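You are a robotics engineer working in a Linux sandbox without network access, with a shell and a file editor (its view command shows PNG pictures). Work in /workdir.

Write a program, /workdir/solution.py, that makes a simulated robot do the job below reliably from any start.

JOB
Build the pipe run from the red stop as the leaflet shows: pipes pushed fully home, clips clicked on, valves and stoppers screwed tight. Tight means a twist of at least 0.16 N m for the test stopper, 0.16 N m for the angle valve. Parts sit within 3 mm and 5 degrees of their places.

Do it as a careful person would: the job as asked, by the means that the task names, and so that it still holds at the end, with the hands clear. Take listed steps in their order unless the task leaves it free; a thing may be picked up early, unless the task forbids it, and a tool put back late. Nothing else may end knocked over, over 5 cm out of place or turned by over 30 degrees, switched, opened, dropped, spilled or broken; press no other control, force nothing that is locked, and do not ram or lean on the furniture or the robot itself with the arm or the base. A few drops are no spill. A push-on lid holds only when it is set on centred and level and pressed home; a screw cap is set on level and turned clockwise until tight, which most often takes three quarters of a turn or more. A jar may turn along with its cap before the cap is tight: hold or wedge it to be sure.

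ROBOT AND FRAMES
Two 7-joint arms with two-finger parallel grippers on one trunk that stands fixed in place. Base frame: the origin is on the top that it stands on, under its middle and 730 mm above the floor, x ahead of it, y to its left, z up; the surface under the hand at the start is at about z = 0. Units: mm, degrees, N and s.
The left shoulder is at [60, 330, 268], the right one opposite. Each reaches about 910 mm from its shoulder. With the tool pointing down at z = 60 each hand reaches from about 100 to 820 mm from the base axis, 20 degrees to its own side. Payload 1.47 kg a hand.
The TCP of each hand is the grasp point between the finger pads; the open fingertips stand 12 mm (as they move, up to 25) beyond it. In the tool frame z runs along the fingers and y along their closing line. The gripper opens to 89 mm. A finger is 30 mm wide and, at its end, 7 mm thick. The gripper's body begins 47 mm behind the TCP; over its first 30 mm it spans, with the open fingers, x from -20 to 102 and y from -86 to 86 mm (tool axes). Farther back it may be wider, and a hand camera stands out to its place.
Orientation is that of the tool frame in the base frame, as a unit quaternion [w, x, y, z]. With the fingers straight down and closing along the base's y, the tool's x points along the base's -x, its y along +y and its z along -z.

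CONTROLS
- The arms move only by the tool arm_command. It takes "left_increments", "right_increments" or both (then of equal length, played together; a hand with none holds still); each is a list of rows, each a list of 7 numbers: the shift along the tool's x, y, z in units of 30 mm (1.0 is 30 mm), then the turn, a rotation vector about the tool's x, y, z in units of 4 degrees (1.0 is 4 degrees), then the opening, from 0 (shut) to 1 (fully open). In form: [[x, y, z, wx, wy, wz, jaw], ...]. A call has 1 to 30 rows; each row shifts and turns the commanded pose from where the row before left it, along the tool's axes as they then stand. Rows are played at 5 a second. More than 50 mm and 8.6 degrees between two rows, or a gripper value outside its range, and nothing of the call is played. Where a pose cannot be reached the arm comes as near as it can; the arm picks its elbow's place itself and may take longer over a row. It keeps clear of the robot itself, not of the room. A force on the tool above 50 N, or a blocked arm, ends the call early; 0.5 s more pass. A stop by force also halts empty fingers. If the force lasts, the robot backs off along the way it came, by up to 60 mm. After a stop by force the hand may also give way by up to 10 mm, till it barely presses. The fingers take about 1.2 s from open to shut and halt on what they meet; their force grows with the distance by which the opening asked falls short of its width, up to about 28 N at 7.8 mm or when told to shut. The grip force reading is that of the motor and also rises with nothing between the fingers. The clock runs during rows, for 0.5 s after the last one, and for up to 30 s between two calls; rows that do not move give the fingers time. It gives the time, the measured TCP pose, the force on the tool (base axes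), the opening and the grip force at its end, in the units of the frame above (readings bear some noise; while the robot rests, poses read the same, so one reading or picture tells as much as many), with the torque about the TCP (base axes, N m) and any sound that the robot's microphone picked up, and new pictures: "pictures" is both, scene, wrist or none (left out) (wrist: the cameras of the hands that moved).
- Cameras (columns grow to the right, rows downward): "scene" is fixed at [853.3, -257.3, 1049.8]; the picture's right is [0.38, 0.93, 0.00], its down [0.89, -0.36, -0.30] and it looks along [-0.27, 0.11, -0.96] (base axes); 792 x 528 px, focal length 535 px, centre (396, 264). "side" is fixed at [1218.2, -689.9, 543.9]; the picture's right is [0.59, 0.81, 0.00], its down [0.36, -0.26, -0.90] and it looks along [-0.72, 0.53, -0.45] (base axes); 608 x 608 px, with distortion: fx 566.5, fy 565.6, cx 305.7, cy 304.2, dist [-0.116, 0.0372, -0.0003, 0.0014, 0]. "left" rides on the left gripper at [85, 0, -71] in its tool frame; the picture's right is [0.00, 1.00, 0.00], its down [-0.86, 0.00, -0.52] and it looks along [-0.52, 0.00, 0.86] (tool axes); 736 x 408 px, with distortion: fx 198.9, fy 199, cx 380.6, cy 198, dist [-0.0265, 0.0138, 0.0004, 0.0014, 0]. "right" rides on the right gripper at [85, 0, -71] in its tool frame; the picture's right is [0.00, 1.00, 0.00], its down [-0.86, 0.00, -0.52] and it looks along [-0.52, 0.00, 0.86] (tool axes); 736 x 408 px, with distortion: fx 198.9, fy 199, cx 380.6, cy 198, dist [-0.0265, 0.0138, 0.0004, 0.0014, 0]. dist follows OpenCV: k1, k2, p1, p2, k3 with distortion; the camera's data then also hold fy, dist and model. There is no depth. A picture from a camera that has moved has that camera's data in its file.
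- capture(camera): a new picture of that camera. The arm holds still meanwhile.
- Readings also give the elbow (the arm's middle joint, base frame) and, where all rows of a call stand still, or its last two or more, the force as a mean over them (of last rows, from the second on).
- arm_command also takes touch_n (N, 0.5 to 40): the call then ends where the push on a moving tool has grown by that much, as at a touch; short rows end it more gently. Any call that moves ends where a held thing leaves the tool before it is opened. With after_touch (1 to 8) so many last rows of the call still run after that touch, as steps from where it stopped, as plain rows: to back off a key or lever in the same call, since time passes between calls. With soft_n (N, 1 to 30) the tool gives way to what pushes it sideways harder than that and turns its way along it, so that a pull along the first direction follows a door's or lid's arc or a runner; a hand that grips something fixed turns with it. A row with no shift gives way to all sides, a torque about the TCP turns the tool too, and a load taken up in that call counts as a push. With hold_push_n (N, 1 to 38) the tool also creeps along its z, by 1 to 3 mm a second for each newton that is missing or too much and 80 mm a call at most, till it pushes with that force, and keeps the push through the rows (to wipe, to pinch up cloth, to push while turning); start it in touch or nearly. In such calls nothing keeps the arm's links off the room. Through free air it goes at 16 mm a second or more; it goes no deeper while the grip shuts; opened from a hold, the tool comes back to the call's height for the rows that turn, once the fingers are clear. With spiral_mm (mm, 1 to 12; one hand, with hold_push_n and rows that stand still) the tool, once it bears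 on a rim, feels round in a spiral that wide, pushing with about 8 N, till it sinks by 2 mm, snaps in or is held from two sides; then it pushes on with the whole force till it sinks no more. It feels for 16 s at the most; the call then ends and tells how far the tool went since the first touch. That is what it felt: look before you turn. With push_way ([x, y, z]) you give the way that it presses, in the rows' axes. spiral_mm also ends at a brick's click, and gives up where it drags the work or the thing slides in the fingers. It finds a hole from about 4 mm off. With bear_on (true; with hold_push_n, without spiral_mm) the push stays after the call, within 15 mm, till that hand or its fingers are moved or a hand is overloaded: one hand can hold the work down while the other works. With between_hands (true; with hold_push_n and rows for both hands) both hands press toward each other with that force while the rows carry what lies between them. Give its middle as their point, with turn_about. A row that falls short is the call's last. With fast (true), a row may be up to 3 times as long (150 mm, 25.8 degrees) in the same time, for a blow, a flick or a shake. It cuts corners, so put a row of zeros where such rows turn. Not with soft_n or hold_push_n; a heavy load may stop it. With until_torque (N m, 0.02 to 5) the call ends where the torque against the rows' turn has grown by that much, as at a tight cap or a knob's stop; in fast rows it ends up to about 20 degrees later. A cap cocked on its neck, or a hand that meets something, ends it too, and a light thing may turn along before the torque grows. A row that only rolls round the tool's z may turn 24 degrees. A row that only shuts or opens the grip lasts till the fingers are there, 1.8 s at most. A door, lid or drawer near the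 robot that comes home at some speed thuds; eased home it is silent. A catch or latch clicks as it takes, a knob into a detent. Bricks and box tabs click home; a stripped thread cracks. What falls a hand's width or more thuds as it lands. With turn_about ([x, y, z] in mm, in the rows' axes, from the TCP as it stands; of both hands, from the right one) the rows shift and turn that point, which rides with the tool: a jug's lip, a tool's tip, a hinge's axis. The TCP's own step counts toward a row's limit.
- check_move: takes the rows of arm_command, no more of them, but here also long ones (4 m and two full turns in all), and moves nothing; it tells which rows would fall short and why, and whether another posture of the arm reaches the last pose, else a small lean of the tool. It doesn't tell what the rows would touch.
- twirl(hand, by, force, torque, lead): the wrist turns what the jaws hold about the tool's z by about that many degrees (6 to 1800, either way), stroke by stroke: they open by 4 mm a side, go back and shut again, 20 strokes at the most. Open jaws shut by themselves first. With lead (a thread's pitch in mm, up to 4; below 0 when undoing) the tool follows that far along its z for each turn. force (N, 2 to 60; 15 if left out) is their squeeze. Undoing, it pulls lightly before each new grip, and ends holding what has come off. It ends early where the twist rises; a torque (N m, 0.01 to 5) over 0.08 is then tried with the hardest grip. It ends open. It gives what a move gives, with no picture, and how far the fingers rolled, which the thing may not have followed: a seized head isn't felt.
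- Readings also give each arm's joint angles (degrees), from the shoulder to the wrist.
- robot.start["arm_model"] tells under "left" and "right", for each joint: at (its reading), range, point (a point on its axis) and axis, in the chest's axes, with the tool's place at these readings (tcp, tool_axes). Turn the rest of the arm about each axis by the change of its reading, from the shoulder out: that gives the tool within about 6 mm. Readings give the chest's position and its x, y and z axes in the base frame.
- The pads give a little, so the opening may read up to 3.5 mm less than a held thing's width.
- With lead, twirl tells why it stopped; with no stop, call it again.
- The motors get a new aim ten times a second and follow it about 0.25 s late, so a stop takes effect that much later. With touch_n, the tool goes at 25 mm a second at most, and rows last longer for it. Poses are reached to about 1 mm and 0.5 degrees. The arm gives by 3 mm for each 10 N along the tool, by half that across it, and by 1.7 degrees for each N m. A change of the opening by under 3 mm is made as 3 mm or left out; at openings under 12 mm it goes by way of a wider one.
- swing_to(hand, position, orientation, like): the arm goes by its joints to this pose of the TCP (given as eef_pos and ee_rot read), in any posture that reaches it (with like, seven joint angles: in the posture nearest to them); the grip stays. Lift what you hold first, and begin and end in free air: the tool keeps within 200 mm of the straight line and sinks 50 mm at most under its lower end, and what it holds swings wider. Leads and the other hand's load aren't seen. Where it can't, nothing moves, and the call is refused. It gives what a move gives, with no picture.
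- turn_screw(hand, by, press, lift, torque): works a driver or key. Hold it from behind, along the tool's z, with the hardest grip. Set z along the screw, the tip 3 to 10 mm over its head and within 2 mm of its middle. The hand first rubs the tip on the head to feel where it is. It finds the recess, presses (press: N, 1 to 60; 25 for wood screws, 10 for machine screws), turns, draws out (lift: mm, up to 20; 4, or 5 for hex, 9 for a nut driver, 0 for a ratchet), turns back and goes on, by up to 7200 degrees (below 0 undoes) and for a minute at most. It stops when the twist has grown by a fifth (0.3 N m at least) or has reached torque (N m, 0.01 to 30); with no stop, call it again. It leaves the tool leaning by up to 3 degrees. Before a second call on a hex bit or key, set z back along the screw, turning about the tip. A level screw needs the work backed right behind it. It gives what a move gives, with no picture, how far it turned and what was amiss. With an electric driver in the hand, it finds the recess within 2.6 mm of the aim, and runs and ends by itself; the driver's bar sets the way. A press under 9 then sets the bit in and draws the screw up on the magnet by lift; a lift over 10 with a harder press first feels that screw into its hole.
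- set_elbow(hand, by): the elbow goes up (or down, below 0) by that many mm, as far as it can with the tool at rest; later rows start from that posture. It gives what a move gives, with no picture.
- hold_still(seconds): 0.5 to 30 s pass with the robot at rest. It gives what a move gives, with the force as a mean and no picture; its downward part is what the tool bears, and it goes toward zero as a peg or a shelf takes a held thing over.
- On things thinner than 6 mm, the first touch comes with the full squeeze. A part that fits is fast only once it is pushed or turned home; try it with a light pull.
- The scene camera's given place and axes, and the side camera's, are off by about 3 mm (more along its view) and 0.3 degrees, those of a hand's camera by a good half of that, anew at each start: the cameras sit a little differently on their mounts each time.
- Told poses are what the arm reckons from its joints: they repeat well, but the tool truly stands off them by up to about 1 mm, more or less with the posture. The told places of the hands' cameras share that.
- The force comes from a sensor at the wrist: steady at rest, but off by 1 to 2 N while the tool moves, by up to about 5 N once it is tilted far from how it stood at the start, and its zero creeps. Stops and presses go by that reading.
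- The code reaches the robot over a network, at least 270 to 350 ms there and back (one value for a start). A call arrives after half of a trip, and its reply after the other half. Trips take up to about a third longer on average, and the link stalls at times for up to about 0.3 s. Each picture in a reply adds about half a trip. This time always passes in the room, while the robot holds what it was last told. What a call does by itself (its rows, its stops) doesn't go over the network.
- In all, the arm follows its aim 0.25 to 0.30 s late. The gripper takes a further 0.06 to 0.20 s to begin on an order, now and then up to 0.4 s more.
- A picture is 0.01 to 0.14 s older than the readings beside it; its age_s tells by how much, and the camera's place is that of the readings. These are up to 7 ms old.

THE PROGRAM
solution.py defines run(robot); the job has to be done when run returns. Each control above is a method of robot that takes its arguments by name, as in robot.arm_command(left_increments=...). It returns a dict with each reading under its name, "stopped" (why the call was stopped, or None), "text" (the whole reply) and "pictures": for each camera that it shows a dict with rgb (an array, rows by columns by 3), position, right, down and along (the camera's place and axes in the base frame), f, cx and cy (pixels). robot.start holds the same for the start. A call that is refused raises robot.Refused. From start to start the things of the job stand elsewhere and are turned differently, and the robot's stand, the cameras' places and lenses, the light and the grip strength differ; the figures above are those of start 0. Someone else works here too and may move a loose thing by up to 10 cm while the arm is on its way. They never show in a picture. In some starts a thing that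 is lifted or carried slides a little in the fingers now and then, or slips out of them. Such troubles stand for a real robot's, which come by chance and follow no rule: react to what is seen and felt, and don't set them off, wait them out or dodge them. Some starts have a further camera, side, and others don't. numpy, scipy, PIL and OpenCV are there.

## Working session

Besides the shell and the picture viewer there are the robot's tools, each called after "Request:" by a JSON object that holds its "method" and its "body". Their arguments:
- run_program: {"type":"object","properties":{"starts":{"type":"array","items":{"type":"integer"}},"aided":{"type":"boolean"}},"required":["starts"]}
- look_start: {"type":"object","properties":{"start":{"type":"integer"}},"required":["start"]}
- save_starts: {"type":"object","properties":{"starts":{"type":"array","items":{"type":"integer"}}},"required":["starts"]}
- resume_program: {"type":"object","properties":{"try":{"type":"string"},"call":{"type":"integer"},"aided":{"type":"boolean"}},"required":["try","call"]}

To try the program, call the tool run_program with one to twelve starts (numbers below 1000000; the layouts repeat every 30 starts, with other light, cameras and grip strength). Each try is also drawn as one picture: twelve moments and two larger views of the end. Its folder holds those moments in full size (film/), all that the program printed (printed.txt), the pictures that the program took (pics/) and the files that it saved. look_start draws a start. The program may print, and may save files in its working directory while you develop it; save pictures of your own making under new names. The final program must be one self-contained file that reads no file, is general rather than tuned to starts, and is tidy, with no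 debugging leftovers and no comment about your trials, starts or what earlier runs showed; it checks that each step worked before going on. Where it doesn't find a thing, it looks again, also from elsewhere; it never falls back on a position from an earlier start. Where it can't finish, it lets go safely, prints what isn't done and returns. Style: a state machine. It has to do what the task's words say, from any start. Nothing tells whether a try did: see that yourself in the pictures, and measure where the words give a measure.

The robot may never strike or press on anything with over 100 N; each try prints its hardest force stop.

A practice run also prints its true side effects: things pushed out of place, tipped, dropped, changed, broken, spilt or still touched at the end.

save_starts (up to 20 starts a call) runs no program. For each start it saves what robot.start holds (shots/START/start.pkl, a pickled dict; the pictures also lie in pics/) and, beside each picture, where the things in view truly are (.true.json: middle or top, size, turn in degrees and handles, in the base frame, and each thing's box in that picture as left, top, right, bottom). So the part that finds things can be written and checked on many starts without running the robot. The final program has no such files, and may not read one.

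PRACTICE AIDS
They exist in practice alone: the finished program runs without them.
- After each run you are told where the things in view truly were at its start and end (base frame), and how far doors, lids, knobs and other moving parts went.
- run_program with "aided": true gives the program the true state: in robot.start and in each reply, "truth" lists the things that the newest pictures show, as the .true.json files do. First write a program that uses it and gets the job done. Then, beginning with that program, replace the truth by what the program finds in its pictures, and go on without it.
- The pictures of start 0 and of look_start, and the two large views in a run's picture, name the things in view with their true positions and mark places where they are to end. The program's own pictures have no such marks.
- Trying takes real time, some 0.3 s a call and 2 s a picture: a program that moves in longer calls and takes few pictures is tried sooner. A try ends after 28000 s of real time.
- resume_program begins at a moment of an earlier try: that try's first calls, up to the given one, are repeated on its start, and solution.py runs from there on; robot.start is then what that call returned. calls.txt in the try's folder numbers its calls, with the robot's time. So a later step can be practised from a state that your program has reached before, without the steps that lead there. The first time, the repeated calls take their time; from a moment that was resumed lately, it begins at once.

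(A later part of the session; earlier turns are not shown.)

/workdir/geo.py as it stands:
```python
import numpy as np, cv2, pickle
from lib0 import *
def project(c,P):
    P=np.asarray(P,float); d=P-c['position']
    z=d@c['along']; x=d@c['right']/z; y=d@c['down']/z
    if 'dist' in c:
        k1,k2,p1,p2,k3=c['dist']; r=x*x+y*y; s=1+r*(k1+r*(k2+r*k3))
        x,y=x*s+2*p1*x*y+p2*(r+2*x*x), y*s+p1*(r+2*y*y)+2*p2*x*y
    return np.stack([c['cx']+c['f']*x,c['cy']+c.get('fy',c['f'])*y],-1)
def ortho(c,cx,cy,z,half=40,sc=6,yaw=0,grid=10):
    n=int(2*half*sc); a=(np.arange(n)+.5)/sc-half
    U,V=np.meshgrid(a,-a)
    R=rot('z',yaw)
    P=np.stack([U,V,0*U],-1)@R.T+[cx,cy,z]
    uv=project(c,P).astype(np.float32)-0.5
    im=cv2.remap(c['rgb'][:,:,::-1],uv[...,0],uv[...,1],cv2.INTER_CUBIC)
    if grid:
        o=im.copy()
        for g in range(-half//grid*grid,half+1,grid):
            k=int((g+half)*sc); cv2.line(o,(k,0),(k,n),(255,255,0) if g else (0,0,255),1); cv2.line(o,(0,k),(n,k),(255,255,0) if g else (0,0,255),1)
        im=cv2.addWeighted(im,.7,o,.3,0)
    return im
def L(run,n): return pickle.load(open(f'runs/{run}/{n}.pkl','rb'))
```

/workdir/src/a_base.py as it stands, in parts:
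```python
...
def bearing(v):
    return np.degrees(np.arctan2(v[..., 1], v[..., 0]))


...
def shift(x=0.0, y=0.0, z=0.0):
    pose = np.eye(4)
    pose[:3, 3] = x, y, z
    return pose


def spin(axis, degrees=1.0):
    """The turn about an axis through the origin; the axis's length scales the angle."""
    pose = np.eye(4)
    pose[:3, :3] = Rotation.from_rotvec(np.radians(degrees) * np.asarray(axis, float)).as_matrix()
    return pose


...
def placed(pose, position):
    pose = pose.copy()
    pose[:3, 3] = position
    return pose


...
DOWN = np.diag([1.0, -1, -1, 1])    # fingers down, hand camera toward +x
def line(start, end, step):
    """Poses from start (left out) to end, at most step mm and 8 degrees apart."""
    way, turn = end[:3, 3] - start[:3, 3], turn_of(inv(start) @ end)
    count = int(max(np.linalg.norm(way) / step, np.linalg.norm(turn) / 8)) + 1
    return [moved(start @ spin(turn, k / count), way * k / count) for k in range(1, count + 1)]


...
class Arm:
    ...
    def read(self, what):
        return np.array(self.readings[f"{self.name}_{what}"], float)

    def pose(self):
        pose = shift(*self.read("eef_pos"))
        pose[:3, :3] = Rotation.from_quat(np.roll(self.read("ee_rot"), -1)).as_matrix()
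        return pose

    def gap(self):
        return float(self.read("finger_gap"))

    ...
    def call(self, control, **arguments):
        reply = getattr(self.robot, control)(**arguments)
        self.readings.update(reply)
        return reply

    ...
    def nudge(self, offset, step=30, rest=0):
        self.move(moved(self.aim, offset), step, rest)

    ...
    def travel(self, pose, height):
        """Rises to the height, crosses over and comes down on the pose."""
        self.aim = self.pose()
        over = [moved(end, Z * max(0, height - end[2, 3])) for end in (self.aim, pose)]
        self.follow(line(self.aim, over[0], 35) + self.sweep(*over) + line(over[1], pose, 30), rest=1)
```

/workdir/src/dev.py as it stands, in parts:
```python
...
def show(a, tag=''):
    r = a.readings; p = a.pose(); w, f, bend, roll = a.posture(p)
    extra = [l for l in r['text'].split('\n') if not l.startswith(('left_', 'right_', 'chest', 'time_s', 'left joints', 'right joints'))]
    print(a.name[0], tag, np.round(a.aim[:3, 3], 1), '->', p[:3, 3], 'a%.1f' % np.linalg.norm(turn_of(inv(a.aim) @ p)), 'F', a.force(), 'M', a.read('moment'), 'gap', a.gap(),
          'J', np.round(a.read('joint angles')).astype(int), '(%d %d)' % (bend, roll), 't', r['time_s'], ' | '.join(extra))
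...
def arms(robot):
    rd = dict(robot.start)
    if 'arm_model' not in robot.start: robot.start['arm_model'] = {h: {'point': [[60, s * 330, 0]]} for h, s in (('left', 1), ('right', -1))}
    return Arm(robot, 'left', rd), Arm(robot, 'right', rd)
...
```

View /workdir/runs/018_start9/pics/007_scene.png

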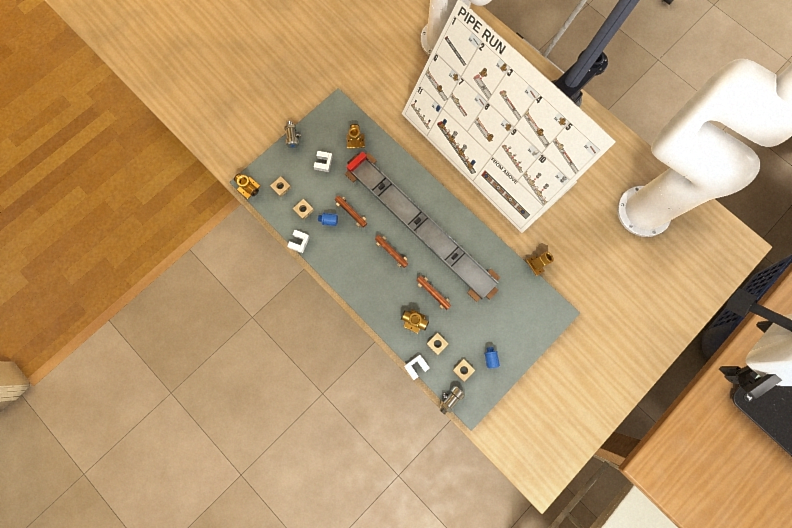

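View /workdir/runs/018_start9/pics/008_side.png

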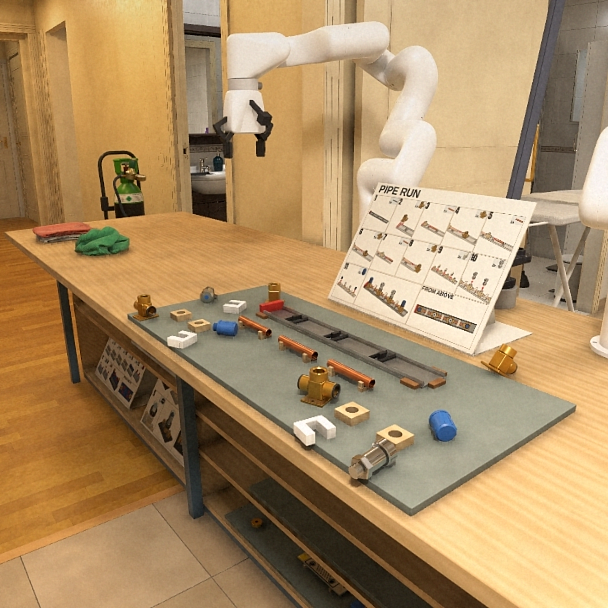

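```bash
cd /workdir && python - <<'EOF'
import pickle,numpy as np
for s in range(30):
    S=pickle.load(open(f'shots/{s}/start.pkl','rb'))
    print(s,np.round(S['left_joint angles']).astype(int),np.round(S['left_eef_pos']).astype(int),np.round(S['right_joint angles']).astype(int),np.round(S['right_eef_pos']).astype(int),S['left_finger_gap'],'side' in S['pictures'])
EOF
cut -c1-200 runs/018_start9/printed.txt | sed 's/F \[.*gap//; s/  */ /g; s/->.*J//' | head -32
```

```text
0 [  16   11   21   86   -4   84 -143] [496  34 344] [  82  -46  -48  116  -32   97 -140] [ 412 -288  358] 88.8 True
1 [  70  -29  -50  119  -22   81 -153] [452 281 310] [  60  -22  -21  117   -8   84 -139] [ 372 -123  350] 88.9 True
2 [  40  -14  -14  122   -4   72 -153] [432 165 286] [  76  -40  -46  130  -28   81 -138] [ 399 -235  285] 88.8 True
3 [  53  -32  -19  127  -10   84 -142] [348 180 338] [  57  -26  -21  127   -9   78 -140] [ 365 -145  309] 88.9 True
4 [  62  -29  -24  126  -12   81 -138] [360 154 322] [  83  -18  -51  119  -14   73 -142] [ 440 -145  283] 88.9 True
5 [  71  -21  -50  116  -16   79 -154] [465 246 311] [  42   -8  -13  117   -2   71 -150] [ 446 -124  277] 88.8 True
6 [  61  -25  -23  119  -10   84 -139] [366 140 350] [  76  -38  -44  124  -25   87 -139] [ 399 -234  325] 88.7 True
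7 [-59 -23  43 119  16  78 158] [456 381 310] [  27    4    9  108   -1   68 -144] [461 -42 256] 88.8 True
8 [  39  -15  -14  124   -4   70 -154] [430 171 272] [  83  -22  -51  122  -18   73 -140] [ 434 -161  274] 88.7 True
9 [  36  -26  -17  127   -7   78 -157] [401 232 309] [  83  -21  -52  124  -18   71 -141] [ 434 -161  263] 88.7 True
10 [  83  -37  -51  129  -28   78 -136] [412 212 270] [  46  -15   -7  116   -2   78 -141] [382 -86 324] 88.8 True
11 [  83  -42  -47  123  -29   89 -135] [401 232 325] [  49  -15  -11  121   -3   74 -141] [381 -90 300] 88.8 True
12 [  53  -39  -19  127  -12   90 -143] [328 214 356] [  99  -23  -68  119  -22   72 -139] [ 465 -164  258] 88.8 True
13 [  82  -41  -48  126  -29   84 -135] [403 228 301] [  41   -7  -12  121   -2   66 -150] [ 446 -124  250] 88.8 True
14 [  38  -18  -16  129   -5   69 -155] [420 194 264] [  61  -29  -24  126  -12   81 -138] [ 359 -157  321] 88.7 True
15 [  61  -24  -23  123   -9   80 -138] [369 131 323] [  58  -28  -21  122  -10   85 -140] [ 358 -157  348] 88.9 True
16 [  39  -16  -15  125   -4   71 -154] [426 180 278] [  42   -8  -13  116   -2   72 -150] [ 446 -123  286] 88.8 True
17 [  39  -15  -14  123   -4   71 -153] [430 171 282] [  80  -31  -49  126  -24   77 -139] [ 418 -199  282] 88.7 True
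18 [  33  -33  -17  128   -9   84 -160] [374 273 332] [  61  -22  -22  118   -8   83 -138] [ 372 -122  343] 89.0 True
19 [-42 -13  20 118   5  74 157] [456 466 299] [   8   20   30   89  -10   74 -141] [537 -26 257] 88.8 True
20 [  62  -29  -24  126  -12   81 -138] [359 157 320] [  83  -24  -51  124  -19   72 -140] [ 431 -168  270] 88.9 True
21 [-24 -10   8 122   1  68 163] [469 443 259] [   4   27   35   82  -15   76 -140] [566 -28 251] 88.7 True
22 [-61 -23  53 123  20  73 164] [470 329 271] [  41  -12   -2  109    0   83 -141] [384 -74 354] 88.8 True
23 [  51  -63  -24  149  -21   91 -141] [267 286 278] [  24    4   13   95   -1   81 -143] [462 -32 331] 88.8 True
24 [-24 -11   8 115   2  76 164] [468 437 312] [  26    8   14  104   -2   68 -140] [463  -8 250] 88.8 True
25 [  39  -18  -15  123   -5   75 -154] [422 189 299] [  83  -17  -50  118  -14   74 -142] [ 440 -142  290] 88.9 True
26 [ -9 -19  -7 118  -2  80 165] [426 443 334] [  27    9   14  102   -2   70 -139] [462  -1 255] 88.8 True
27 [  80  -51  -44  127  -33   94 -134] [376 270 323] [  30   -5    0  115    0   70 -150] [ 451 -104  272] 88.8 True
28 [  62  -35  -25  126  -14   87 -138] [344 187 345] [  83  -20  -53  125  -17   68 -141] [ 436 -156  247] 88.8 True
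29 [  82  -38  -51  131  -30   78 -135] [407 220 262] [  22   -1    5  111    0   70 -154] [ 483 -121  269] 88.9 True
l park [330. 540. 330.]  [ 2 -32 -30 125 -16 84 -112] (81 -127) t 5.0 
l elbow [330. 540. 330.]  [ -8 -30 -22 126 -11 82 -117] (81 -127) t 6.3 left hand out of reach, approached as far 
[-45. 335. 546.9]
r park [ 330. -540. 330.]  [ 33 -47 -47 123 -32 93 -95] (81 128) t 11.6 
r elbow [ 330. -540. 330.]  [ -7 -29 -23 125 -11 82 -117] (81 128) t 13.3 right hand out of reach, approached as 
[ -43. -338.1 547.2]
l opper0 [572. 303. 95.]  [ 11 18 -8 117 4 45 -112] (44 -109) t 18.2 
l opper0 [572. 303. 95.]  [ 24 19 -22 117 10 45 -7] (44 0) t 23.4 
l opper0 [572. 303. 95.]  [ 40 24 -40 116 21 48 96] (45 109) t 28.8 
l valve0 [701. 301. 95.]  [ 27 47 -35 79 28 63 95] (58 109) t 32.0 
l valve0 [701. 301. 95.]  [ 14 42 -15 80 12 60 -6] (58 0) t 37.2 
l valve0 [701. 301. 95.]  [ -2 42 7 80 -5 59 -107] (58 -110) t 42.4 
l elbow0 [330. 239. 95.]  [ 9 -24 11 164 7 39 -71] (38 -65) t 46.6 
l elbow0 [330. 239. 95.]  [ -2 -25 23 164 14 41 -11] (39 0) t 50.6 
l elbow0 [330. 239. 95.]  [-20 -30 43 163 30 44 82] (39 103) t 55.6 
l clip0 [703. 203. 95.]  [-13 51 38 74 -32 66 126] (60 109) t 60.0 
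l clip0 [703. 203. 95.]  [-21 58 54 72 -46 72 22] (61 0) t 65.3 
l clip0 [703. 203. 95.]  [-26 65 67 71 -59 78 -84] (60 -109) t 70.5 
l s tee0 [635. 129. 95.]  [-27 61 70 87 -58 74 -79] (54 -110) t 73.3 
l s tee0 [635. 129. 95.]  [-21 50 56 88 -45 66 25] (54 0) t 78.5 
l s tee0 [635. 129. 95.]  [-11 42 39 90 -29 59 127] (54 109) t 83.8 
l pipe0 [560. 115. 95.]  [-15 31 44 108 -27 52 129] (47 110) t 86.3 
l pipe0 [560. 115. 95.]  [-30 42 63 107 -44 59 28] (47 0) t 91.5 
l pipe0 [560. 115. 95.]  [-36 56 76 105 -59 70 -74] (47 -109) t 96.8 
l park [330. 540. 330.]  [-124 67 132 120 -47 110 -78] (81 -127) t 102.2 
r valve0 [ 525. -398. 95.]  [-14 11 6 127 -2 42 111] (42 -109) t 111.7 
r valve0 [ 525. -398. 95.]  [-27 12 19 127 -6 42 4] (41 0) t 116.9 the right upper arm leant on something, up to 
r valve0 [ 525. -398. 95.]  [ -38 13 30 127 -9 42 -104] (41 110) t 122.2 
r s tee0 [ 691. -374. 95.]  [-24 43 28 83 -22 60 -97] (57 109) t 125.4 
r s tee0 [ 691. -374. 95.]  [-10 40 7 83 -5 58 3] (57 0) t 130.6 
r s tee0 [ 691. -374. 95.]  [ 6 40 -14 84 11 58 104] (56 -109) t 135.8 
r clip0 [ 519. -295. 95.]  [ 16 10 -11 129 2 41 109] (41 -110) t 139.2 
```

```bash
cd /workdir && cat > /tmp/b.py <<'EOF'
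import sys,json; sys.path.insert(0,'/workdir')
from geo import *
def load(p):
    j=json.load(open(p+'.json')); c={k:(np.array(v) if isinstance(v,list) else v) for k,v in j.items()}; c['rgb']=cv2.imread(p+'.png')[:,:,::-1]; return c
print(open('runs/018_start9/pics/007_scene.json').read())
out=[]
for p,s in (('runs/018_start9/pics/007_scene',1),('runs/018_start10/pics/007_scene',1),('runs/018_start9/pics/008_side',-1),('runs/018_start10/pics/007_scene',-1)):
    c=load(p); im=np.ascontiguousarray(c['rgb'][:,:,::-1]); S=np.array([60,330*s,268.])
    def ln(a,b,col): cv2.line(im,tuple(project(c,a).astype(int)),tuple(project(c,b).astype(int)),col,1)
    ln(S,S*[1,1,0],(0,0,0)); ln(S,S+[0,130,0],(0,255,0)); ln(S,S-[0,130,0],(0,0,255)); ln(S,S+[130,0,0],(255,0,0))
    m=project(c,S); A=np.array([[2,0,300-2*m[0]],[0,2,250-2*m[1]]]); out.append(cv2.warpAffine(im,A,(600,500)))
cv2.imwrite('v/a.png',np.vstack([np.hstack(out[:2]),np.hstack(out[2:])]))
EOF
python /tmp/b.py
```

```text
{"position": [732.1, 163.0, 1053.3], "right": [-0.7097, 0.7045, 0.0], "down": [0.6884, 0.6935, -0.2123], "along": [-0.1496, -0.1507, -0.9772], "f": 462.0, "cx": 396.0, "cy": 264.0, "age_s": 0.02}
```

View /workdir/v/a.png

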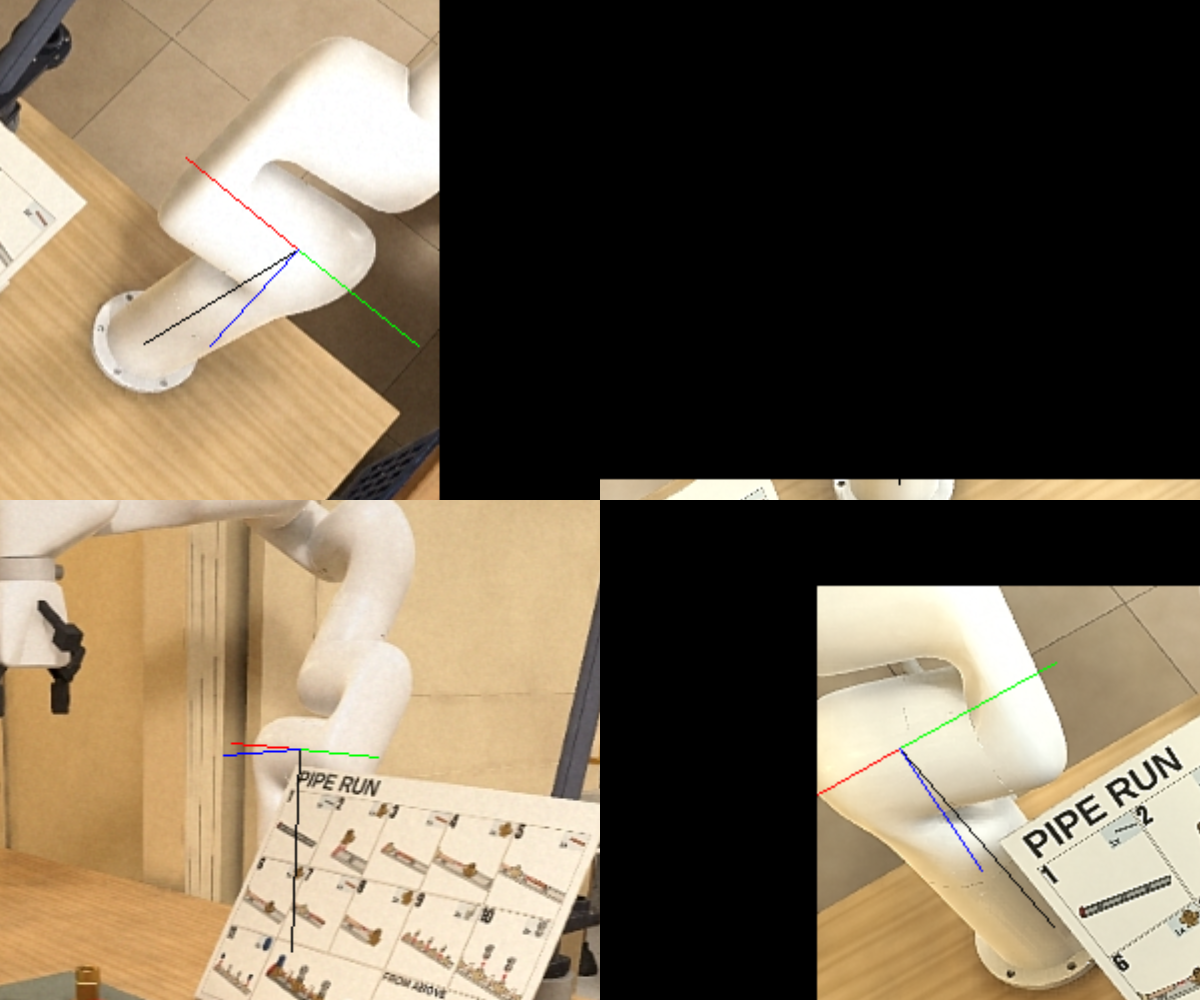

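```bash
cd /workdir && python - <<'EOF'
s=open('src/dev.py').read()
s=s.replace("import pickle\n","import pickle, builtins\ndef print(*a):\n    with open('log.txt', 'a') as f: builtins.print(*a, file=f)\n")
open('src/dev.py','w').write(s)
EOF
cat > pr <<'EOF'
#!/bin/bash
d=runs/${2:-$(ls runs | tail -1)}
cat $d/log.txt | sed 's/the force on the tool changed by as much as was asked.*got/TOUCH/; s/ (right hand)//; s/ (left hand)//; s/  */ /g' | cut -c1-${1:-300}
EOF
cat > src/t_collect.py <<'EOF'


def park(a):
    P = placed(spin(Z, -40 * -a.side) @ DOWN, [330, 540 * a.side, 330])
    q = np.roll(Rotation.from_matrix(P[:3, :3]).as_quat(), 1)
    a.call('swing_to', hand=a.name, position=P[:3, 3].tolist(), orientation=q.tolist(), like=[60, -60, -60, 125, -45, 100, 0]); a.aim = a.pose(); show(a, 'park'); print(a.read('elbow'))
def run(robot):
    l, r = arms(robot)
    for a in (l, r): park(a)
    T = robot.capture(camera='scene')['truth']
    if 'side' in robot.start['pictures']: robot.capture(camera='side')
    y0 = np.mean([t['centre'][1] for t in T if 'copper' in t['name']])
    T = [t for t in T if any(k in t['name'] for k in ('brass', 'clip', 'valve', 'stopper'))]
    T += [dict(name='rail', centre=[465, y0 + d, 25]) for d in (-190, 170)] + [dict(name='pipe', centre=[560, y0, 27])]
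    log = []
    for a in (l, r):
        q = robot.check_move(**{a.name + '_increments': [[5, 0, 0, 0, 0, 0, 1], [25, 0, 0, 0, 0, 0, 1], [-30, 0, 0, 0, 0, 0, 1]]}); print({k: v for k, v in q.items() if k != 'truth'})
        q = robot.check_move(**{a.name + '_increments': [[5, 0, 0, 0, 0, 0, 1], [0, 0, 3, 0, 0, 20, 1]]}); print({k: v for k, v in q.items() if k != 'truth'})
        mine = sorted([t for t in T if (t['centre'][1] > 0) == (a is l)], key=lambda t: -abs(t['centre'][1]))
        for t in mine:
            c = np.array(t['centre'], float); az = bearing(c - a.shoulder)
            if c[0] < 440: az = -90 * a.side if (c[1] - 330 * a.side) * a.side < 0 else 80 * a.side
            for k, d in enumerate(((-75, 70), (-25, 0), (-75, -70))):
                P = placed(spin(Z, az) @ DOWN, [c[0], c[1], 88]) @ shift(*d, 0)
                try: a.travel(P, 120 if k == 0 else 0)
                except Setback as e: print('SETBACK', e)
                show(a, t['name'][-5:])
                q = robot.capture(camera=a.name)
                pic = dict(q['pictures'][a.name]); pic['rgb'] = cv2.imencode('.png', pic['rgb'])[1]
                log.append(dict(target=t, pic=pic, truth=q['truth'], pose=a.pose(), hand=a.name, gap=a.gap()))
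        a.nudge(Z * 100); park(a)
    pickle.dump(log, open('views.pkl', 'wb'))
EOF
cat src/a_base.py src/dev.py src/t_collect.py > solution.py
```

```text
(no output)
```

Request:
{"method": "run_program", "body": {"starts": [2,22], "aided": true}}

```text
start 2: the program ran to its end; ended at 149 s after 96 calls; force stops 0; side effects: none; picture: runs/027_start2/film.png
truly, at the start (base frame, mm): brass elbow middle [405.0, -395.0, 35.0], turned -77.0 degrees; copper pipe middle [560.0, -255.0, 27.0], turned 90.0 degrees; brass tee middle [683.0, -291.0, 35.0], turned -114.0 degrees; copper pipe middle [560.0, -120.0, 27.0], turned 90.0 degrees; brass tee middle [494.0, 210.0, 35.0], turned 115.0 degrees; copper pipe middle [560.0, 15.0, 27.0], turned 90.0 degrees; brass elbow middle [365.0, 135.0, 35.0], turned 68.0 degrees; pipe clip middle [709.0, -130.0, 20.0], turned 15.0 degrees; pipe clip middle [538.0, 99.0, 20.0], turned -60.0 degrees; pipe clip middle [606.0, 138.0, 20.0], turned 162.0 degrees; test stopper middle [411.0, -499.0, 26.0], turned 131.0 degrees; angle valve middle [696.0, -372.0, 25.0], turned 71.0 degrees; angle valve middle [571.0, 272.0, 23.0], turned 160.0 degrees; test stopper middle [696.0, 90.0, 26.0], turned -101.0 degrees; leaflet middle [229.0, -161.0, 133.0], turned 91.0 degrees; mounting rail middle [465.0, -120.0, 23.0], turned 90.0 degrees
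truly, at the end (base frame, mm): brass elbow middle [405.0, -395.0, 35.0], turned -77.0 degrees; copper pipe middle [560.0, -255.0, 27.0], turned 90.0 degrees; brass tee middle [683.0, -291.0, 35.0], turned -114.0 degrees; copper pipe middle [560.0, -120.0, 27.0], turned 90.0 degrees; brass tee middle [494.0, 210.0, 35.0], turned 115.0 degrees; copper pipe middle [560.0, 15.0, 27.0], turned 90.0 degrees; brass elbow middle [365.0, 135.0, 35.0], turned 68.0 degrees; pipe clip middle [709.0, -130.0, 20.0], turned 15.0 degrees; pipe clip middle [538.0, 99.0, 20.0], turned -60.0 degrees; pipe clip middle [606.0, 138.0, 20.0], turned 162.0 degrees; test stopper middle [411.0, -499.0, 26.0], turned 131.0 degrees; angle valve middle [696.0, -372.0, 25.0], turned 71.0 degrees; angle valve middle [571.0, 272.0, 23.0], turned 160.0 degrees; test stopper middle [696.0, 90.0, 26.0], turned -101.0 degrees; kitchen scale middle [200.0, 720.0, 39.0], turned 0.0 degrees
truly, parts that move: kitchen scale tare button slides from 0 (shut) to 2 (open) mm: -0 at the start, -0 to -0 on the way, -0 at the end

start 22: the program ran to its end; ended at 145 s after 96 calls; force stops 0; side effects: none; picture: runs/027_start22/film.png
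truly, at the start (base frame, mm): brass elbow middle [398.0, -224.0, 35.0], turned -77.0 degrees; copper pipe middle [560.0, -105.0, 27.0], turned 90.0 degrees; brass tee middle [537.0, -356.0, 35.0], turned -70.0 degrees; copper pipe middle [560.0, 30.0, 27.0], turned 90.0 degrees; brass tee middle [409.0, 452.0, 29.0], turned 6.0 degrees; copper pipe middle [560.0, 165.0, 27.0], turned 90.0 degrees; brass elbow middle [481.0, 310.0, 35.0], turned -5.0 degrees; pipe clip middle [674.0, -43.0, 20.0], turned -178.0 degrees; pipe clip middle [624.0, -15.0, 20.0], turned 75.0 degrees; pipe clip middle [659.0, 183.0, 20.0], turned 7.0 degrees; test stopper middle [655.0, -144.0, 26.0], turned -125.0 degrees; angle valve middle [696.0, -321.0, 25.0], turned 91.0 degrees; angle valve middle [520.0, 437.0, 20.0], turned 135.0 degrees; test stopper middle [669.0, 390.0, 26.0], turned 15.0 degrees; leaflet middle [216.0, 39.0, 133.0], turned 83.0 degrees; mounting rail middle [465.0, 30.0, 23.0], turned 90.0 degrees
truly, at the end (base frame, mm): brass elbow middle [451.0, -268.0, 35.0], turned -79.0 degrees; copper pipe middle [560.0, -105.0, 27.0], turned 90.0 degrees; brass tee middle [537.0, -356.0, 35.0], turned -70.0 degrees; copper pipe middle [560.0, 30.0, 27.0], turned 90.0 degrees; brass tee middle [409.0, 452.0, 29.0], turned 6.0 degrees; copper pipe middle [560.0, 165.0, 27.0], turned 90.0 degrees; brass elbow middle [481.0, 310.0, 35.0], turned -5.0 degrees; pipe clip middle [674.0, -43.0, 20.0], turned -178.0 degrees; pipe clip middle [624.0, -15.0, 20.0], turned 75.0 degrees; pipe clip middle [659.0, 183.0, 20.0], turned 7.0 degrees; test stopper middle [655.0, -144.0, 26.0], turned -125.0 degrees; angle valve middle [696.0, -321.0, 25.0], turned 91.0 degrees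; angle valve middle [520.0, 437.0, 20.0], turned 135.0 degrees; test stopper middle [669.0, 390.0, 26.0], turned 15.0 degrees; kitchen scale tare button middle [255.0, 784.0, 49.0], slid to -0.0 (shut 0.0, open 2.0)
truly, parts that move: kitchen scale tare button slides from 0 (shut) to 2 (open) mm: -0 at the start, -0 to -0 on the way, -0 at the end
```

```bash
cd /workdir; ls runs | tail -2; ./pr 700 027_start2 | sed 's/F \[.*gap//; s/  */ /g; s/->.*J//'
```

```text
027_start2
027_start22
l park [329.8 539.7 330. ]  [ 29 -45 -45 124 -30 91 33] (80 1) t 4.6 
[-79.8 450. 501.9]
r park [ 329.6 -540.3 329.5]  [ 29 -45 -45 124 -30 91 33] (80 -2) t 9.0 
[ -79. -450.9 501.8]
{'stopped': None, 'text': 'left hand would fall short: row 2, 3 (row 2: the arm is stretched; short by 596.0 mm and 0.0 degrees; another posture of the arm reaches the last pose)', 'left hand would fall short': 'row 2, 3 (row 2: the arm is stretched; short by 596.0 mm and 0.0 degrees; another posture of the arm reaches the last pose)', 'pictures': {}}
{'stopped': None, 'text': 'every row is in reach', 'every row is in reach': '', 'pictures': {}}
l valve [488.6 210.9 88. ]  [ 71 14 -55 133 17 41 -4] (39 8) t 14.9 
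l valve [546.2 274.8 88. ]  [ 56 24 -52 122 26 46 -18] (42 0) t 17.6 
l valve [504.4 350. 88. ]  [ 55 15 -58 132 20 41 -23] (39 -9) t 20.2 
l s tee [403.1 162.5 88. ]  [ 77 -4 -51 146 -6 37 15] (36 10) t 23.7 
l s tee [469.9 216.7 88. ]  [ 72 9 -56 137 12 39 -9] (37 0) t 26.4 
l s tee [440.3 297.4 88. ]  [ 67 -6 -62 146 -8 37 -5] (36 -11) t 29.0 
l clip [512. 96.8 88. ]  [ 70 25 -45 117 24 47 -9] (43 8) t 32.5 
l clip [582.4 146.3 88. ]  [ 57 33 -43 106 29 52 -19] (47 0) t 35.1 
l clip [558.5 228.9 88. ]  [ 56 26 -48 118 27 47 -27] (42 -8) t 37.8 
l elbow [295. 210. 88.]  [ 65 -34 -44 166 -33 45 -38] (39 -62) t 43.0 
l elbow [365. 160. 88.]  [ 80 -13 -52 152 -18 38 -48] (36 -60) t 45.7 
l elbow [435. 210. 88.]  [ 85 -2 -68 144 -3 37 -70] (37 -71) t 48.4 
l clip [440. 68.6 88. ]  [ 86 17 -53 129 21 42 -7] (40 7) t 53.0 
l clip [515.5 109.9 88. ]  [ 73 26 -50 118 27 48 -19] (43 0) t 55.6 
l clip [500.9 194.7 88. ]  [ 71 18 -54 128 22 43 -25] (40 -8) t 58.3 
l opper [601.1 51. 88. ]  [ 60 44 -43 90 34 60 -13] (53 6) t 61.5 
l opper [672.6 98.8 88. ]  [ 46 52 -40 74 34 66 -17] (59 0) t 64.3 
l opper [650.5 182. 88. ]  [ 48 44 -44 90 34 60 -27] (53 -6) t 67.1 
l rail [363.5 35.1 88. ]  [ 97 7 -53 138 9 38 3] (37 9) t 71.2 
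l rail [444.4 64.2 88. ]  [ 85 18 -52 127 22 43 -15] (40 0) t 74.1 
l rail [443.1 150.2 88. ]  [ 83 9 -58 137 12 39 -18] (38 -9) t 76.7 
l park [329.1 540.3 329.8]  [ 29 -45 -45 124 -30 91 33] (80 1) t 81.2 
[-81.2 451.1 501. ]
{'stopped': None, 'text': 'right hand would fall short: row 2, 3 (row 2: the arm is stretched; short by 596.0 mm and 0.0 degrees; another posture of the arm reaches the last pose)', 'right hand would fall short': 'row 2, 3 (row 2: the arm is stretched; short by 596.0 mm and 0.0 degrees; another posture of the arm reaches the last pose)', 'pictures': {}}
{'stopped': None, 'text': 'every row is in reach', 'every row is in reach': '', 'pictures': {}}
r opper [ 329. -437.3 88. ]  [ 22 -30 -49 162 -33 43 82] (37 -58) t 85.5 
r opper [ 406.7 -474.4 88. ]  [ 39 -8 -63 147 -11 37 66] (36 -57) t 88.2 
r opper [ 466.9 -413. 88. ]  [ 46 6 -57 139 8 38 63] (37 -68) t 90.9 
r elbow [ 323. -333.3 88. ]  [ 35 -34 -41 166 -31 45 102] (39 -79) t 94.1 
r elbow [ 400.7 -370.4 88. ]  [ 46 -16 -55 153 -21 38 88] (35 -72) t 96.8 
r elbow [ 460.9 -309. 88. ]  [ 58 1 -55 142 2 37 82] (37 -83) t 99.6 
r valve [ 616.6 -436.9 88. ]  [ 21 34 -37 103 25 52 -23] (48 7) t 104.6 
r valve [ 671.1 -370.4 88. ]  [ 23 42 -35 89 27 58 -16] (53 0) t 107.2 
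r valve [ 625.8 -297.2 88. ]  [ 34 33 -36 103 24 52 -8] (48 -7) t 109.8 
r rail [ 393.6 -383.6 88. ]  [ 36 -15 -47 154 -18 37 2] (35 12) t 113.5 
r rail [ 440. -311.2 88. ]  [ 45 -4 -43 146 -5 37 4] (36 0) t 116.2 
r rail [ 386.6 -243.8 88. ]  [ 51 -13 -37 154 -13 37 22] (36 -11) t 118.9 
r s tee [ 612.5 -365.6 88. ]  [ 30 32 -38 106 25 51 -24] (47 7) t 122.6 
r s tee [ 658. -292.6 88. ]  [ 31 39 -34 93 26 56 -15] (52 0) t 125.2 
r s tee [ 603.8 -225.8 88. ]  [ 44 31 -37 106 24 50 -8] (47 -7) t 127.9 
r clip [ 658. -219. 88.]  [ 36 40 -33 91 24 57 -21] (53 6) t 130.8 
r clip [ 685.1 -137.4 88. ]  [ 36 49 -29 74 24 63 -13] (60 0) t 133.6 
r clip [616.7 -85.2 88. ]  [ 48 39 -31 91 24 56 -7] (52 -6) t 136.2 
r pipe [ 518. -213.6 88. ]  [ 52 16 -39 126 15 43 -20] (41 8) t 139.5 
r pipe [ 537. -129.7 88. ]  [ 54 23 -34 116 18 46 -12] (44 0) t 142.2 
r pipe [463.7 -84.5 88. ]  [ 64 15 -33 127 12 41 0] (40 -8) t 144.8 
r park [ 329.9 -540.6 330.1]  [ 29 -45 -45 123 -30 91 33] (81 -1) t 149.3 
[ -79.1 -450.9 502.1]
```

Request:
{"method": "run_program", "body": {"starts": [5,14,24,26,13,29], "aided": true}}

```text
start 5: the program ran to its end; ended at 144 s after 96 calls; force stops 0; side effects: none; picture: runs/028_start5/film.png
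truly, at the start (base frame, mm): brass elbow middle [394.0, -391.0, 35.0], turned -85.0 degrees; copper pipe middle [560.0, -205.0, 27.0], turned 90.0 degrees; brass tee middle [575.0, -336.0, 35.0], turned -92.0 degrees; copper pipe middle [560.0, -70.0, 27.0], turned 90.0 degrees; brass tee middle [677.0, 311.0, 35.0], turned 93.0 degrees; copper pipe middle [560.0, 65.0, 27.0], turned 90.0 degrees; brass elbow middle [425.0, 205.0, 35.0], turned 34.0 degrees; pipe clip middle [643.0, -188.0, 20.0], turned 24.0 degrees; pipe clip middle [678.0, 34.0, 20.0], turned -128.0 degrees; pipe clip middle [644.0, 188.0, 20.0], turned -112.0 degrees; test stopper middle [699.0, -353.0, 26.0], turned -121.0 degrees; angle valve middle [642.0, -235.0, 25.0], turned 75.0 degrees; angle valve middle [443.0, 337.0, 20.0], turned 52.0 degrees; test stopper middle [585.0, 190.0, 26.0], turned 24.0 degrees; mounting rail middle [465.0, -70.0, 23.0], turned 90.0 degrees; pipe run job board middle [535.0, -70.0, 14.0], turned 90.0 degrees
truly, at the end (base frame, mm): brass elbow middle [394.0, -391.0, 35.0], turned -85.0 degrees; copper pipe middle [560.0, -205.0, 27.0], turned 90.0 degrees; brass tee middle [575.0, -336.0, 35.0], turned -92.0 degrees; copper pipe middle [560.0, -70.0, 27.0], turned 90.0 degrees; brass tee middle [677.0, 311.0, 35.0], turned 93.0 degrees; copper pipe middle [560.0, 65.0, 27.0], turned 90.0 degrees; brass elbow middle [425.0, 205.0, 35.0], turned 34.0 degrees; pipe clip middle [643.0, -188.0, 20.0], turned 24.0 degrees; pipe clip middle [678.0, 34.0, 20.0], turned -128.0 degrees; pipe clip middle [644.0, 188.0, 20.0], turned -112.0 degrees; test stopper middle [699.0, -353.0, 26.0], turned -121.0 degrees; angle valve middle [642.0, -235.0, 25.0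], turned 75.0 degrees; angle valve middle [443.0, 337.0, 20.0], turned 52.0 degrees; test stopper middle [585.0, 190.0, 26.0], turned 24.0 degrees; kitchen scale tare button middle [255.0, 684.0, 49.0], slid to -0.0 (shut 0.0, open 2.0); kitchen scale middle [200.0, 770.0, 39.0], turned 0.0 degrees
truly, parts that move: kitchen scale tare button slides from 0 (shut) to 2 (open) mm: -0 at the start, -0 to -0 on the way, -0 at the end

start 14: the program ran to its end; ended at 140 s after 96 calls; force stops 0; side effects: none; picture: runs/028_start14/film.png
truly, at the start (base frame, mm): brass elbow middle [445.0, -311.0, 35.0], turned 64.0 degrees; copper pipe middle [560.0, -155.0, 27.0], turned 90.0 degrees; brass tee middle [633.0, -135.0, 35.0], turned -71.0 degrees; copper pipe middle [560.0, -20.0, 27.0], turned 90.0 degrees; brass tee middle [600.0, 374.0, 35.0], turned 22.0 degrees; copper pipe middle [560.0, 115.0, 27.0], turned 90.0 degrees; brass elbow middle [408.0, 257.0, 35.0], turned -46.0 degrees; pipe clip middle [621.0, 89.0, 20.0], turned 22.0 degrees; pipe clip middle [653.0, 159.0, 20.0], turned -113.0 degrees; pipe clip middle [697.0, 77.0, 20.0], turned -65.0 degrees; test stopper middle [536.0, -242.0, 26.0], turned -80.0 degrees; angle valve middle [692.0, -215.0, 29.0], turned 35.0 degrees; angle valve middle [716.0, 301.0, 22.0], turned -47.0 degrees; test stopper middle [699.0, 208.0, 26.0], turned -151.0 degrees; leaflet middle [207.0, 13.0, 133.0], turned 98.0 degrees; mounting rail middle [465.0, -20.0, 23.0], turned 90.0 degrees
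truly, at the end (base frame, mm): brass elbow middle [445.0, -311.0, 35.0], turned 64.0 degrees; copper pipe middle [560.0, -155.0, 27.0], turned 90.0 degrees; brass tee middle [633.0, -135.0, 35.0], turned -71.0 degrees; copper pipe middle [560.0, -20.0, 27.0], turned 90.0 degrees; brass tee middle [600.0, 374.0, 35.0], turned 22.0 degrees; copper pipe middle [560.0, 115.0, 27.0], turned 90.0 degrees; brass elbow middle [408.0, 257.0, 35.0], turned -46.0 degrees; pipe clip middle [621.0, 89.0, 20.0], turned 22.0 degrees; pipe clip middle [653.0, 159.0, 20.0], turned -113.0 degrees; pipe clip middle [697.0, 77.0, 20.0], turned -65.0 degrees; test stopper middle [536.0, -242.0, 26.0], turned -80.0 degrees; angle valve middle [692.0, -215.0, 29.0], turned 35.0 degrees; angle valve middle [716.0, 301.0, 22.0], turned -47.0 degrees; test stopper middle [699.0, 208.0, 26.0], turned -151.0 degrees; kitchen scale middle [200.0, 820.0, 39.0], turned 0.0 degrees
truly, parts that move: kitchen scale tare button slides from 0 (shut) to 2 (open) mm: -0 at the start, -0 to -0 on the way, -0 at the end

start 24: the program ran to its end; ended at 151 s after 96 calls; force stops 0; side effects: none; picture: runs/028_start24/film.png
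truly, at the start (base frame, mm): brass elbow middle [374.0, -176.0, 35.0], turned -159.0 degrees; copper pipe middle [560.0, -55.0, 27.0], turned 90.0 degrees; brass tee middle [696.0, -79.0, 35.0], turned -21.0 degrees; copper pipe middle [560.0, 80.0, 27.0], turned 90.0 degrees; brass tee middle [629.0, 433.0, 35.0], turned 61.0 degrees; copper pipe middle [561.0, 215.0, 27.0], turned 90.0 degrees; brass elbow middle [360.0, 364.0, 35.0], turned -116.0 degrees; pipe clip middle [673.0, 44.0, 20.0], turned 16.0 degrees; pipe clip middle [609.0, -19.0, 20.0], turned -123.0 degrees; pipe clip middle [702.0, 295.0, 20.0], turned 5.0 degrees; test stopper middle [685.0, -235.0, 26.0], turned 178.0 degrees; angle valve middle [601.0, -194.0, 25.0], turned 153.0 degrees; angle valve middle [518.0, 326.0, 25.0], turned 156.0 degrees; test stopper middle [436.0, 512.0, 22.0], turned 90.0 degrees; mounting rail middle [465.0, 80.0, 23.0], turned 90.0 degrees; pipe run job board middle [535.0, 80.0, 14.0], turned 90.0 degrees
truly, at the end (base frame, mm): brass elbow middle [408.0, -217.0, 35.0], turned -157.0 degrees; copper pipe middle [560.0, -55.0, 27.0], turned 90.0 degrees; brass tee middle [696.0, -79.0, 35.0], turned -21.0 degrees; copper pipe middle [560.0, 80.0, 27.0], turned 90.0 degrees; brass tee middle [629.0, 433.0, 35.0], turned 61.0 degrees; copper pipe middle [561.0, 215.0, 27.0], turned 90.0 degrees; brass elbow middle [360.0, 364.0, 35.0], turned -116.0 degrees; pipe clip middle [673.0, 44.0, 20.0], turned 16.0 degrees; pipe clip middle [609.0, -19.0, 20.0], turned -123.0 degrees; pipe clip middle [702.0, 295.0, 20.0], turned 5.0 degrees; test stopper middle [685.0, -235.0, 26.0], turned 178.0 degrees; angle valve middle [601.0, -194.0, 25.0], turned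 153.0 degrees; angle valve middle [518.0, 326.0, 25.0], turned 156.0 degrees; test stopper middle [436.0, 512.0, 22.0], turned 90.0 degrees; kitchen scale tare button middle [255.0, 834.0, 49.0], slid to -0.0 (shut 0.0, open 2.0)
truly, parts that move: kitchen scale tare button slides from 0 (shut) to 2 (open) mm: -0 at the start, -0 to -0 on the way, -0 at the end

start 26: the program ran to its end; ended at 156 s after 96 calls; force stops 0; side effects: none; picture: runs/028_start26/film.png
truly, at the start (base frame, mm): brass elbow middle [382.0, -111.0, 35.0], turned -12.0 degrees; copper pipe middle [560.0, -55.0, 27.0], turned 90.0 degrees; brass tee middle [635.0, -14.0, 35.0], turned 70.0 degrees; copper pipe middle [560.0, 80.0, 27.0], turned 90.0 degrees; brass tee middle [552.0, 499.0, 30.0], turned 121.0 degrees; copper pipe middle [560.0, 215.0, 27.0], turned 90.0 degrees; brass elbow middle [369.0, 327.0, 35.0], turned -91.0 degrees; pipe clip middle [673.0, 185.0, 20.0], turned -132.0 degrees; pipe clip middle [691.0, 242.0, 20.0], turned -148.0 degrees; pipe clip middle [595.0, 98.0, 20.0], turned -174.0 degrees; test stopper middle [564.0, -298.0, 26.0], turned 127.0 degrees; angle valve middle [451.0, -306.0, 25.0], turned -173.0 degrees; angle valve middle [421.0, 488.0, 19.0], turned 146.0 degrees; test stopper middle [518.0, 397.0, 26.0], turned 46.0 degrees; mounting rail middle [465.0, 80.0, 23.0], turned 90.0 degrees; pipe run job board middle [535.0, 80.0, 14.0], turned 90.0 degrees
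truly, at the end (base frame, mm): brass elbow middle [382.0, -111.0, 35.0], turned -12.0 degrees; copper pipe middle [560.0, -55.0, 27.0], turned 90.0 degrees; brass tee middle [635.0, -14.0, 35.0], turned 70.0 degrees; copper pipe middle [560.0, 80.0, 27.0], turned 90.0 degrees; brass tee middle [552.0, 499.0, 30.0], turned 121.0 degrees; copper pipe middle [560.0, 215.0, 27.0], turned 90.0 degrees; brass elbow middle [369.0, 327.0, 35.0], turned -91.0 degrees; pipe clip middle [673.0, 185.0, 20.0], turned -132.0 degrees; pipe clip middle [691.0, 242.0, 20.0], turned -148.0 degrees; pipe clip middle [595.0, 98.0, 20.0], turned -174.0 degrees; test stopper middle [564.0, -298.0, 26.0], turned 127.0 degrees; angle valve middle [451.0, -306.0, 25.0], turned -173.0 degrees; angle valve middle [421.0, 488.0, 19.0], turned 146.0 degrees; test stopper middle [518.0, 397.0, 26.0], turned 46.0 degrees
truly, parts that move: kitchen scale tare button slides from 0 (shut) to 2 (open) mm: -0 at the start, -0 to -0 on the way, -0 at the end

start 13: the program ran to its end; ended at 155 s after 96 calls; force stops 0; side effects: none; picture: runs/028_start13/film.png
truly, at the start (base frame, mm): brass elbow middle [372.0, -238.0, 35.0], turned 119.0 degrees; copper pipe middle [560.0, -55.0, 27.0], turned 90.0 degrees; brass tee middle [545.0, -244.0, 35.0], turned 60.0 degrees; copper pipe middle [560.0, 80.0, 27.0], turned 90.0 degrees; brass tee middle [677.0, 442.0, 35.0], turned 77.0 degrees; copper pipe middle [561.0, 215.0, 27.0], turned 90.0 degrees; brass elbow middle [341.0, 365.0, 32.0], turned -7.0 degrees; pipe clip middle [674.0, -28.0, 20.0], turned -152.0 degrees; pipe clip middle [685.0, -90.0, 20.0], turned 63.0 degrees; pipe clip middle [651.0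, 102.0, 20.0], turned 126.0 degrees; test stopper middle [465.0, -320.0, 25.0], turned 7.0 degrees; angle valve middle [696.0, -213.0, 25.0], turned 157.0 degrees; angle valve middle [662.0, 260.0, 25.0], turned 56.0 degrees; test stopper middle [520.0, 260.0, 26.0], turned -177.0 degrees; mounting rail middle [465.0, 80.0, 23.0], turned 90.0 degrees; leaflet middle [239.0, 83.0, 133.0], turned 91.0 degrees
truly, at the end (base frame, mm): brass elbow middle [460.0, -225.0, 35.0], turned 117.0 degrees; copper pipe middle [560.0, -55.0, 27.0], turned 90.0 degrees; brass tee middle [545.0, -244.0, 35.0], turned 60.0 degrees; copper pipe middle [560.0, 80.0, 27.0], turned 90.0 degrees; brass tee middle [677.0, 442.0, 35.0], turned 77.0 degrees; copper pipe middle [561.0, 215.0, 27.0], turned 90.0 degrees; brass elbow middle [341.0, 365.0, 32.0], turned -7.0 degrees; pipe clip middle [674.0, -28.0, 20.0], turned -152.0 degrees; pipe clip middle [685.0, -90.0, 20.0], turned 63.0 degrees; pipe clip middle [651.0, 102.0, 20.0], turned 126.0 degrees; test stopper middle [465.0, -320.0, 25.0], turned 7.0 degrees; angle valve middle [696.0, -213.0, 25.0], turned 157.0 degrees; angle valve middle [662.0, 260.0, 25.0], turned 56.0 degrees; test stopper middle [520.0, 260.0, 26.0], turned -177.0 degrees

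start 29: the program ran to its end; ended at 154 s after 96 calls; force stops 0; side effects: none; picture: runs/028_start29/film.png
truly, at the start (base frame, mm): brass elbow middle [386.0, -338.0, 35.0], turned 156.0 degrees; copper pipe middle [560.0, -155.0, 27.0], turned 90.0 degrees; brass tee middle [526.0, -383.0, 35.0], turned 145.0 degrees; copper pipe middle [560.0, -20.0, 27.0], turned 90.0 degrees; brass tee middle [490.0, 349.0, 35.0], turned 82.0 degrees; copper pipe middle [560.0, 115.0, 27.0], turned 90.0 degrees; brass elbow middle [365.0, 256.0, 35.0], turned 132.0 degrees; pipe clip middle [650.0, -115.0, 20.0], turned 35.0 degrees; pipe clip middle [696.0, -29.0, 20.0], turned 11.0 degrees; pipe clip middle [699.0, 152.0, 20.0], turned 15.0 degrees; test stopper middle [676.0, -371.0, 26.0], turned 146.0 degrees; angle valve middle [618.0, -390.0, 25.0], turned 109.0 degrees; angle valve middle [428.0, 391.0, 21.0], turned 106.0 degrees; test stopper middle [642.0, 323.0, 26.0], turned -82.0 degrees; mounting rail middle [465.0, -20.0, 23.0], turned 90.0 degrees; pipe run job board middle [535.0, -20.0, 14.0], turned 90.0 degrees
truly, at the end (base frame, mm): brass elbow middle [386.0, -338.0, 35.0], turned 156.0 degrees; copper pipe middle [560.0, -155.0, 27.0], turned 90.0 degrees; brass tee middle [526.0, -383.0, 35.0], turned 145.0 degrees; copper pipe middle [560.0, -20.0, 27.0], turned 90.0 degrees; brass tee middle [490.0, 349.0, 35.0], turned 82.0 degrees; copper pipe middle [560.0, 115.0, 27.0], turned 90.0 degrees; brass elbow middle [365.0, 256.0, 35.0], turned 132.0 degrees; pipe clip middle [650.0, -115.0, 20.0], turned 35.0 degrees; pipe clip middle [696.0, -29.0, 20.0], turned 11.0 degrees; pipe clip middle [699.0, 152.0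, 20.0], turned 15.0 degrees; test stopper middle [676.0, -371.0, 26.0], turned 146.0 degrees; angle valve middle [618.0, -390.0, 25.0], turned 109.0 degrees; angle valve middle [428.0, 391.0, 21.0], turned 106.0 degrees; test stopper middle [642.0, 323.0, 26.0], turned -82.0 degrees; kitchen scale middle [200.0, 820.0, 39.0], turned 0.0 degrees
truly, parts that move: kitchen scale tare button slides from 0 (shut) to 2 (open) mm: -0 at the start, -0 to -0 on the way, -0 at the end
```

```bash
cd /workdir; grep -h "leant\|SETBACK\|reach," runs/028*/log.txt | cut -c1-250 | head; cat > vlib.py <<'EOF'
import pickle,cv2,json,numpy as np,glob
def loadpic(p):
    j=json.load(open(p+'.json')); c={k:(np.array(v) if isinstance(v,list) else v) for k,v in j.items()}; c['rgb']=np.ascontiguousarray(cv2.imread(p+'.png')[:,:,::-1]); return c
def views(run):
    L=pickle.load(open(f'/workdir/runs/{run}/views.pkl','rb'))
    for e in L: e['pic']['rgb']=cv2.imdecode(e['pic']['rgb'],1)
    return [L[i:i+3] for i in range(0,len(L),3)]
def sheet(ims,n,path='/workdir/v/a.png'):
    ims=list(ims)
    while len(ims)%n: ims.append(ims[0]*0)
    cv2.imwrite(path,np.vstack([np.hstack(ims[i:i+n]) for i in range(0,len(ims),n)]))
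EOF
python - <<'EOF'
from vlib import *
from geo import project
ims=[]
for run in sorted(glob.glob('runs/02[78]*')):
    for g in views(run[5:]):
        t=g[0]['target']
        if 'valve' in t['name']:
            for e in g:
                m=project(e['pic'],t['centre']); A=np.array([[1.5,0,85-1.5*m[0]],[0,1.5,85-1.5*m[1]]]); ims.append(cv2.warpAffine(e['pic']['rgb'][:,:,::-1],A,(170,170),flags=cv2.INTER_CUBIC))
sheet(ims,9)
EOF
```

```text
(no output)
```

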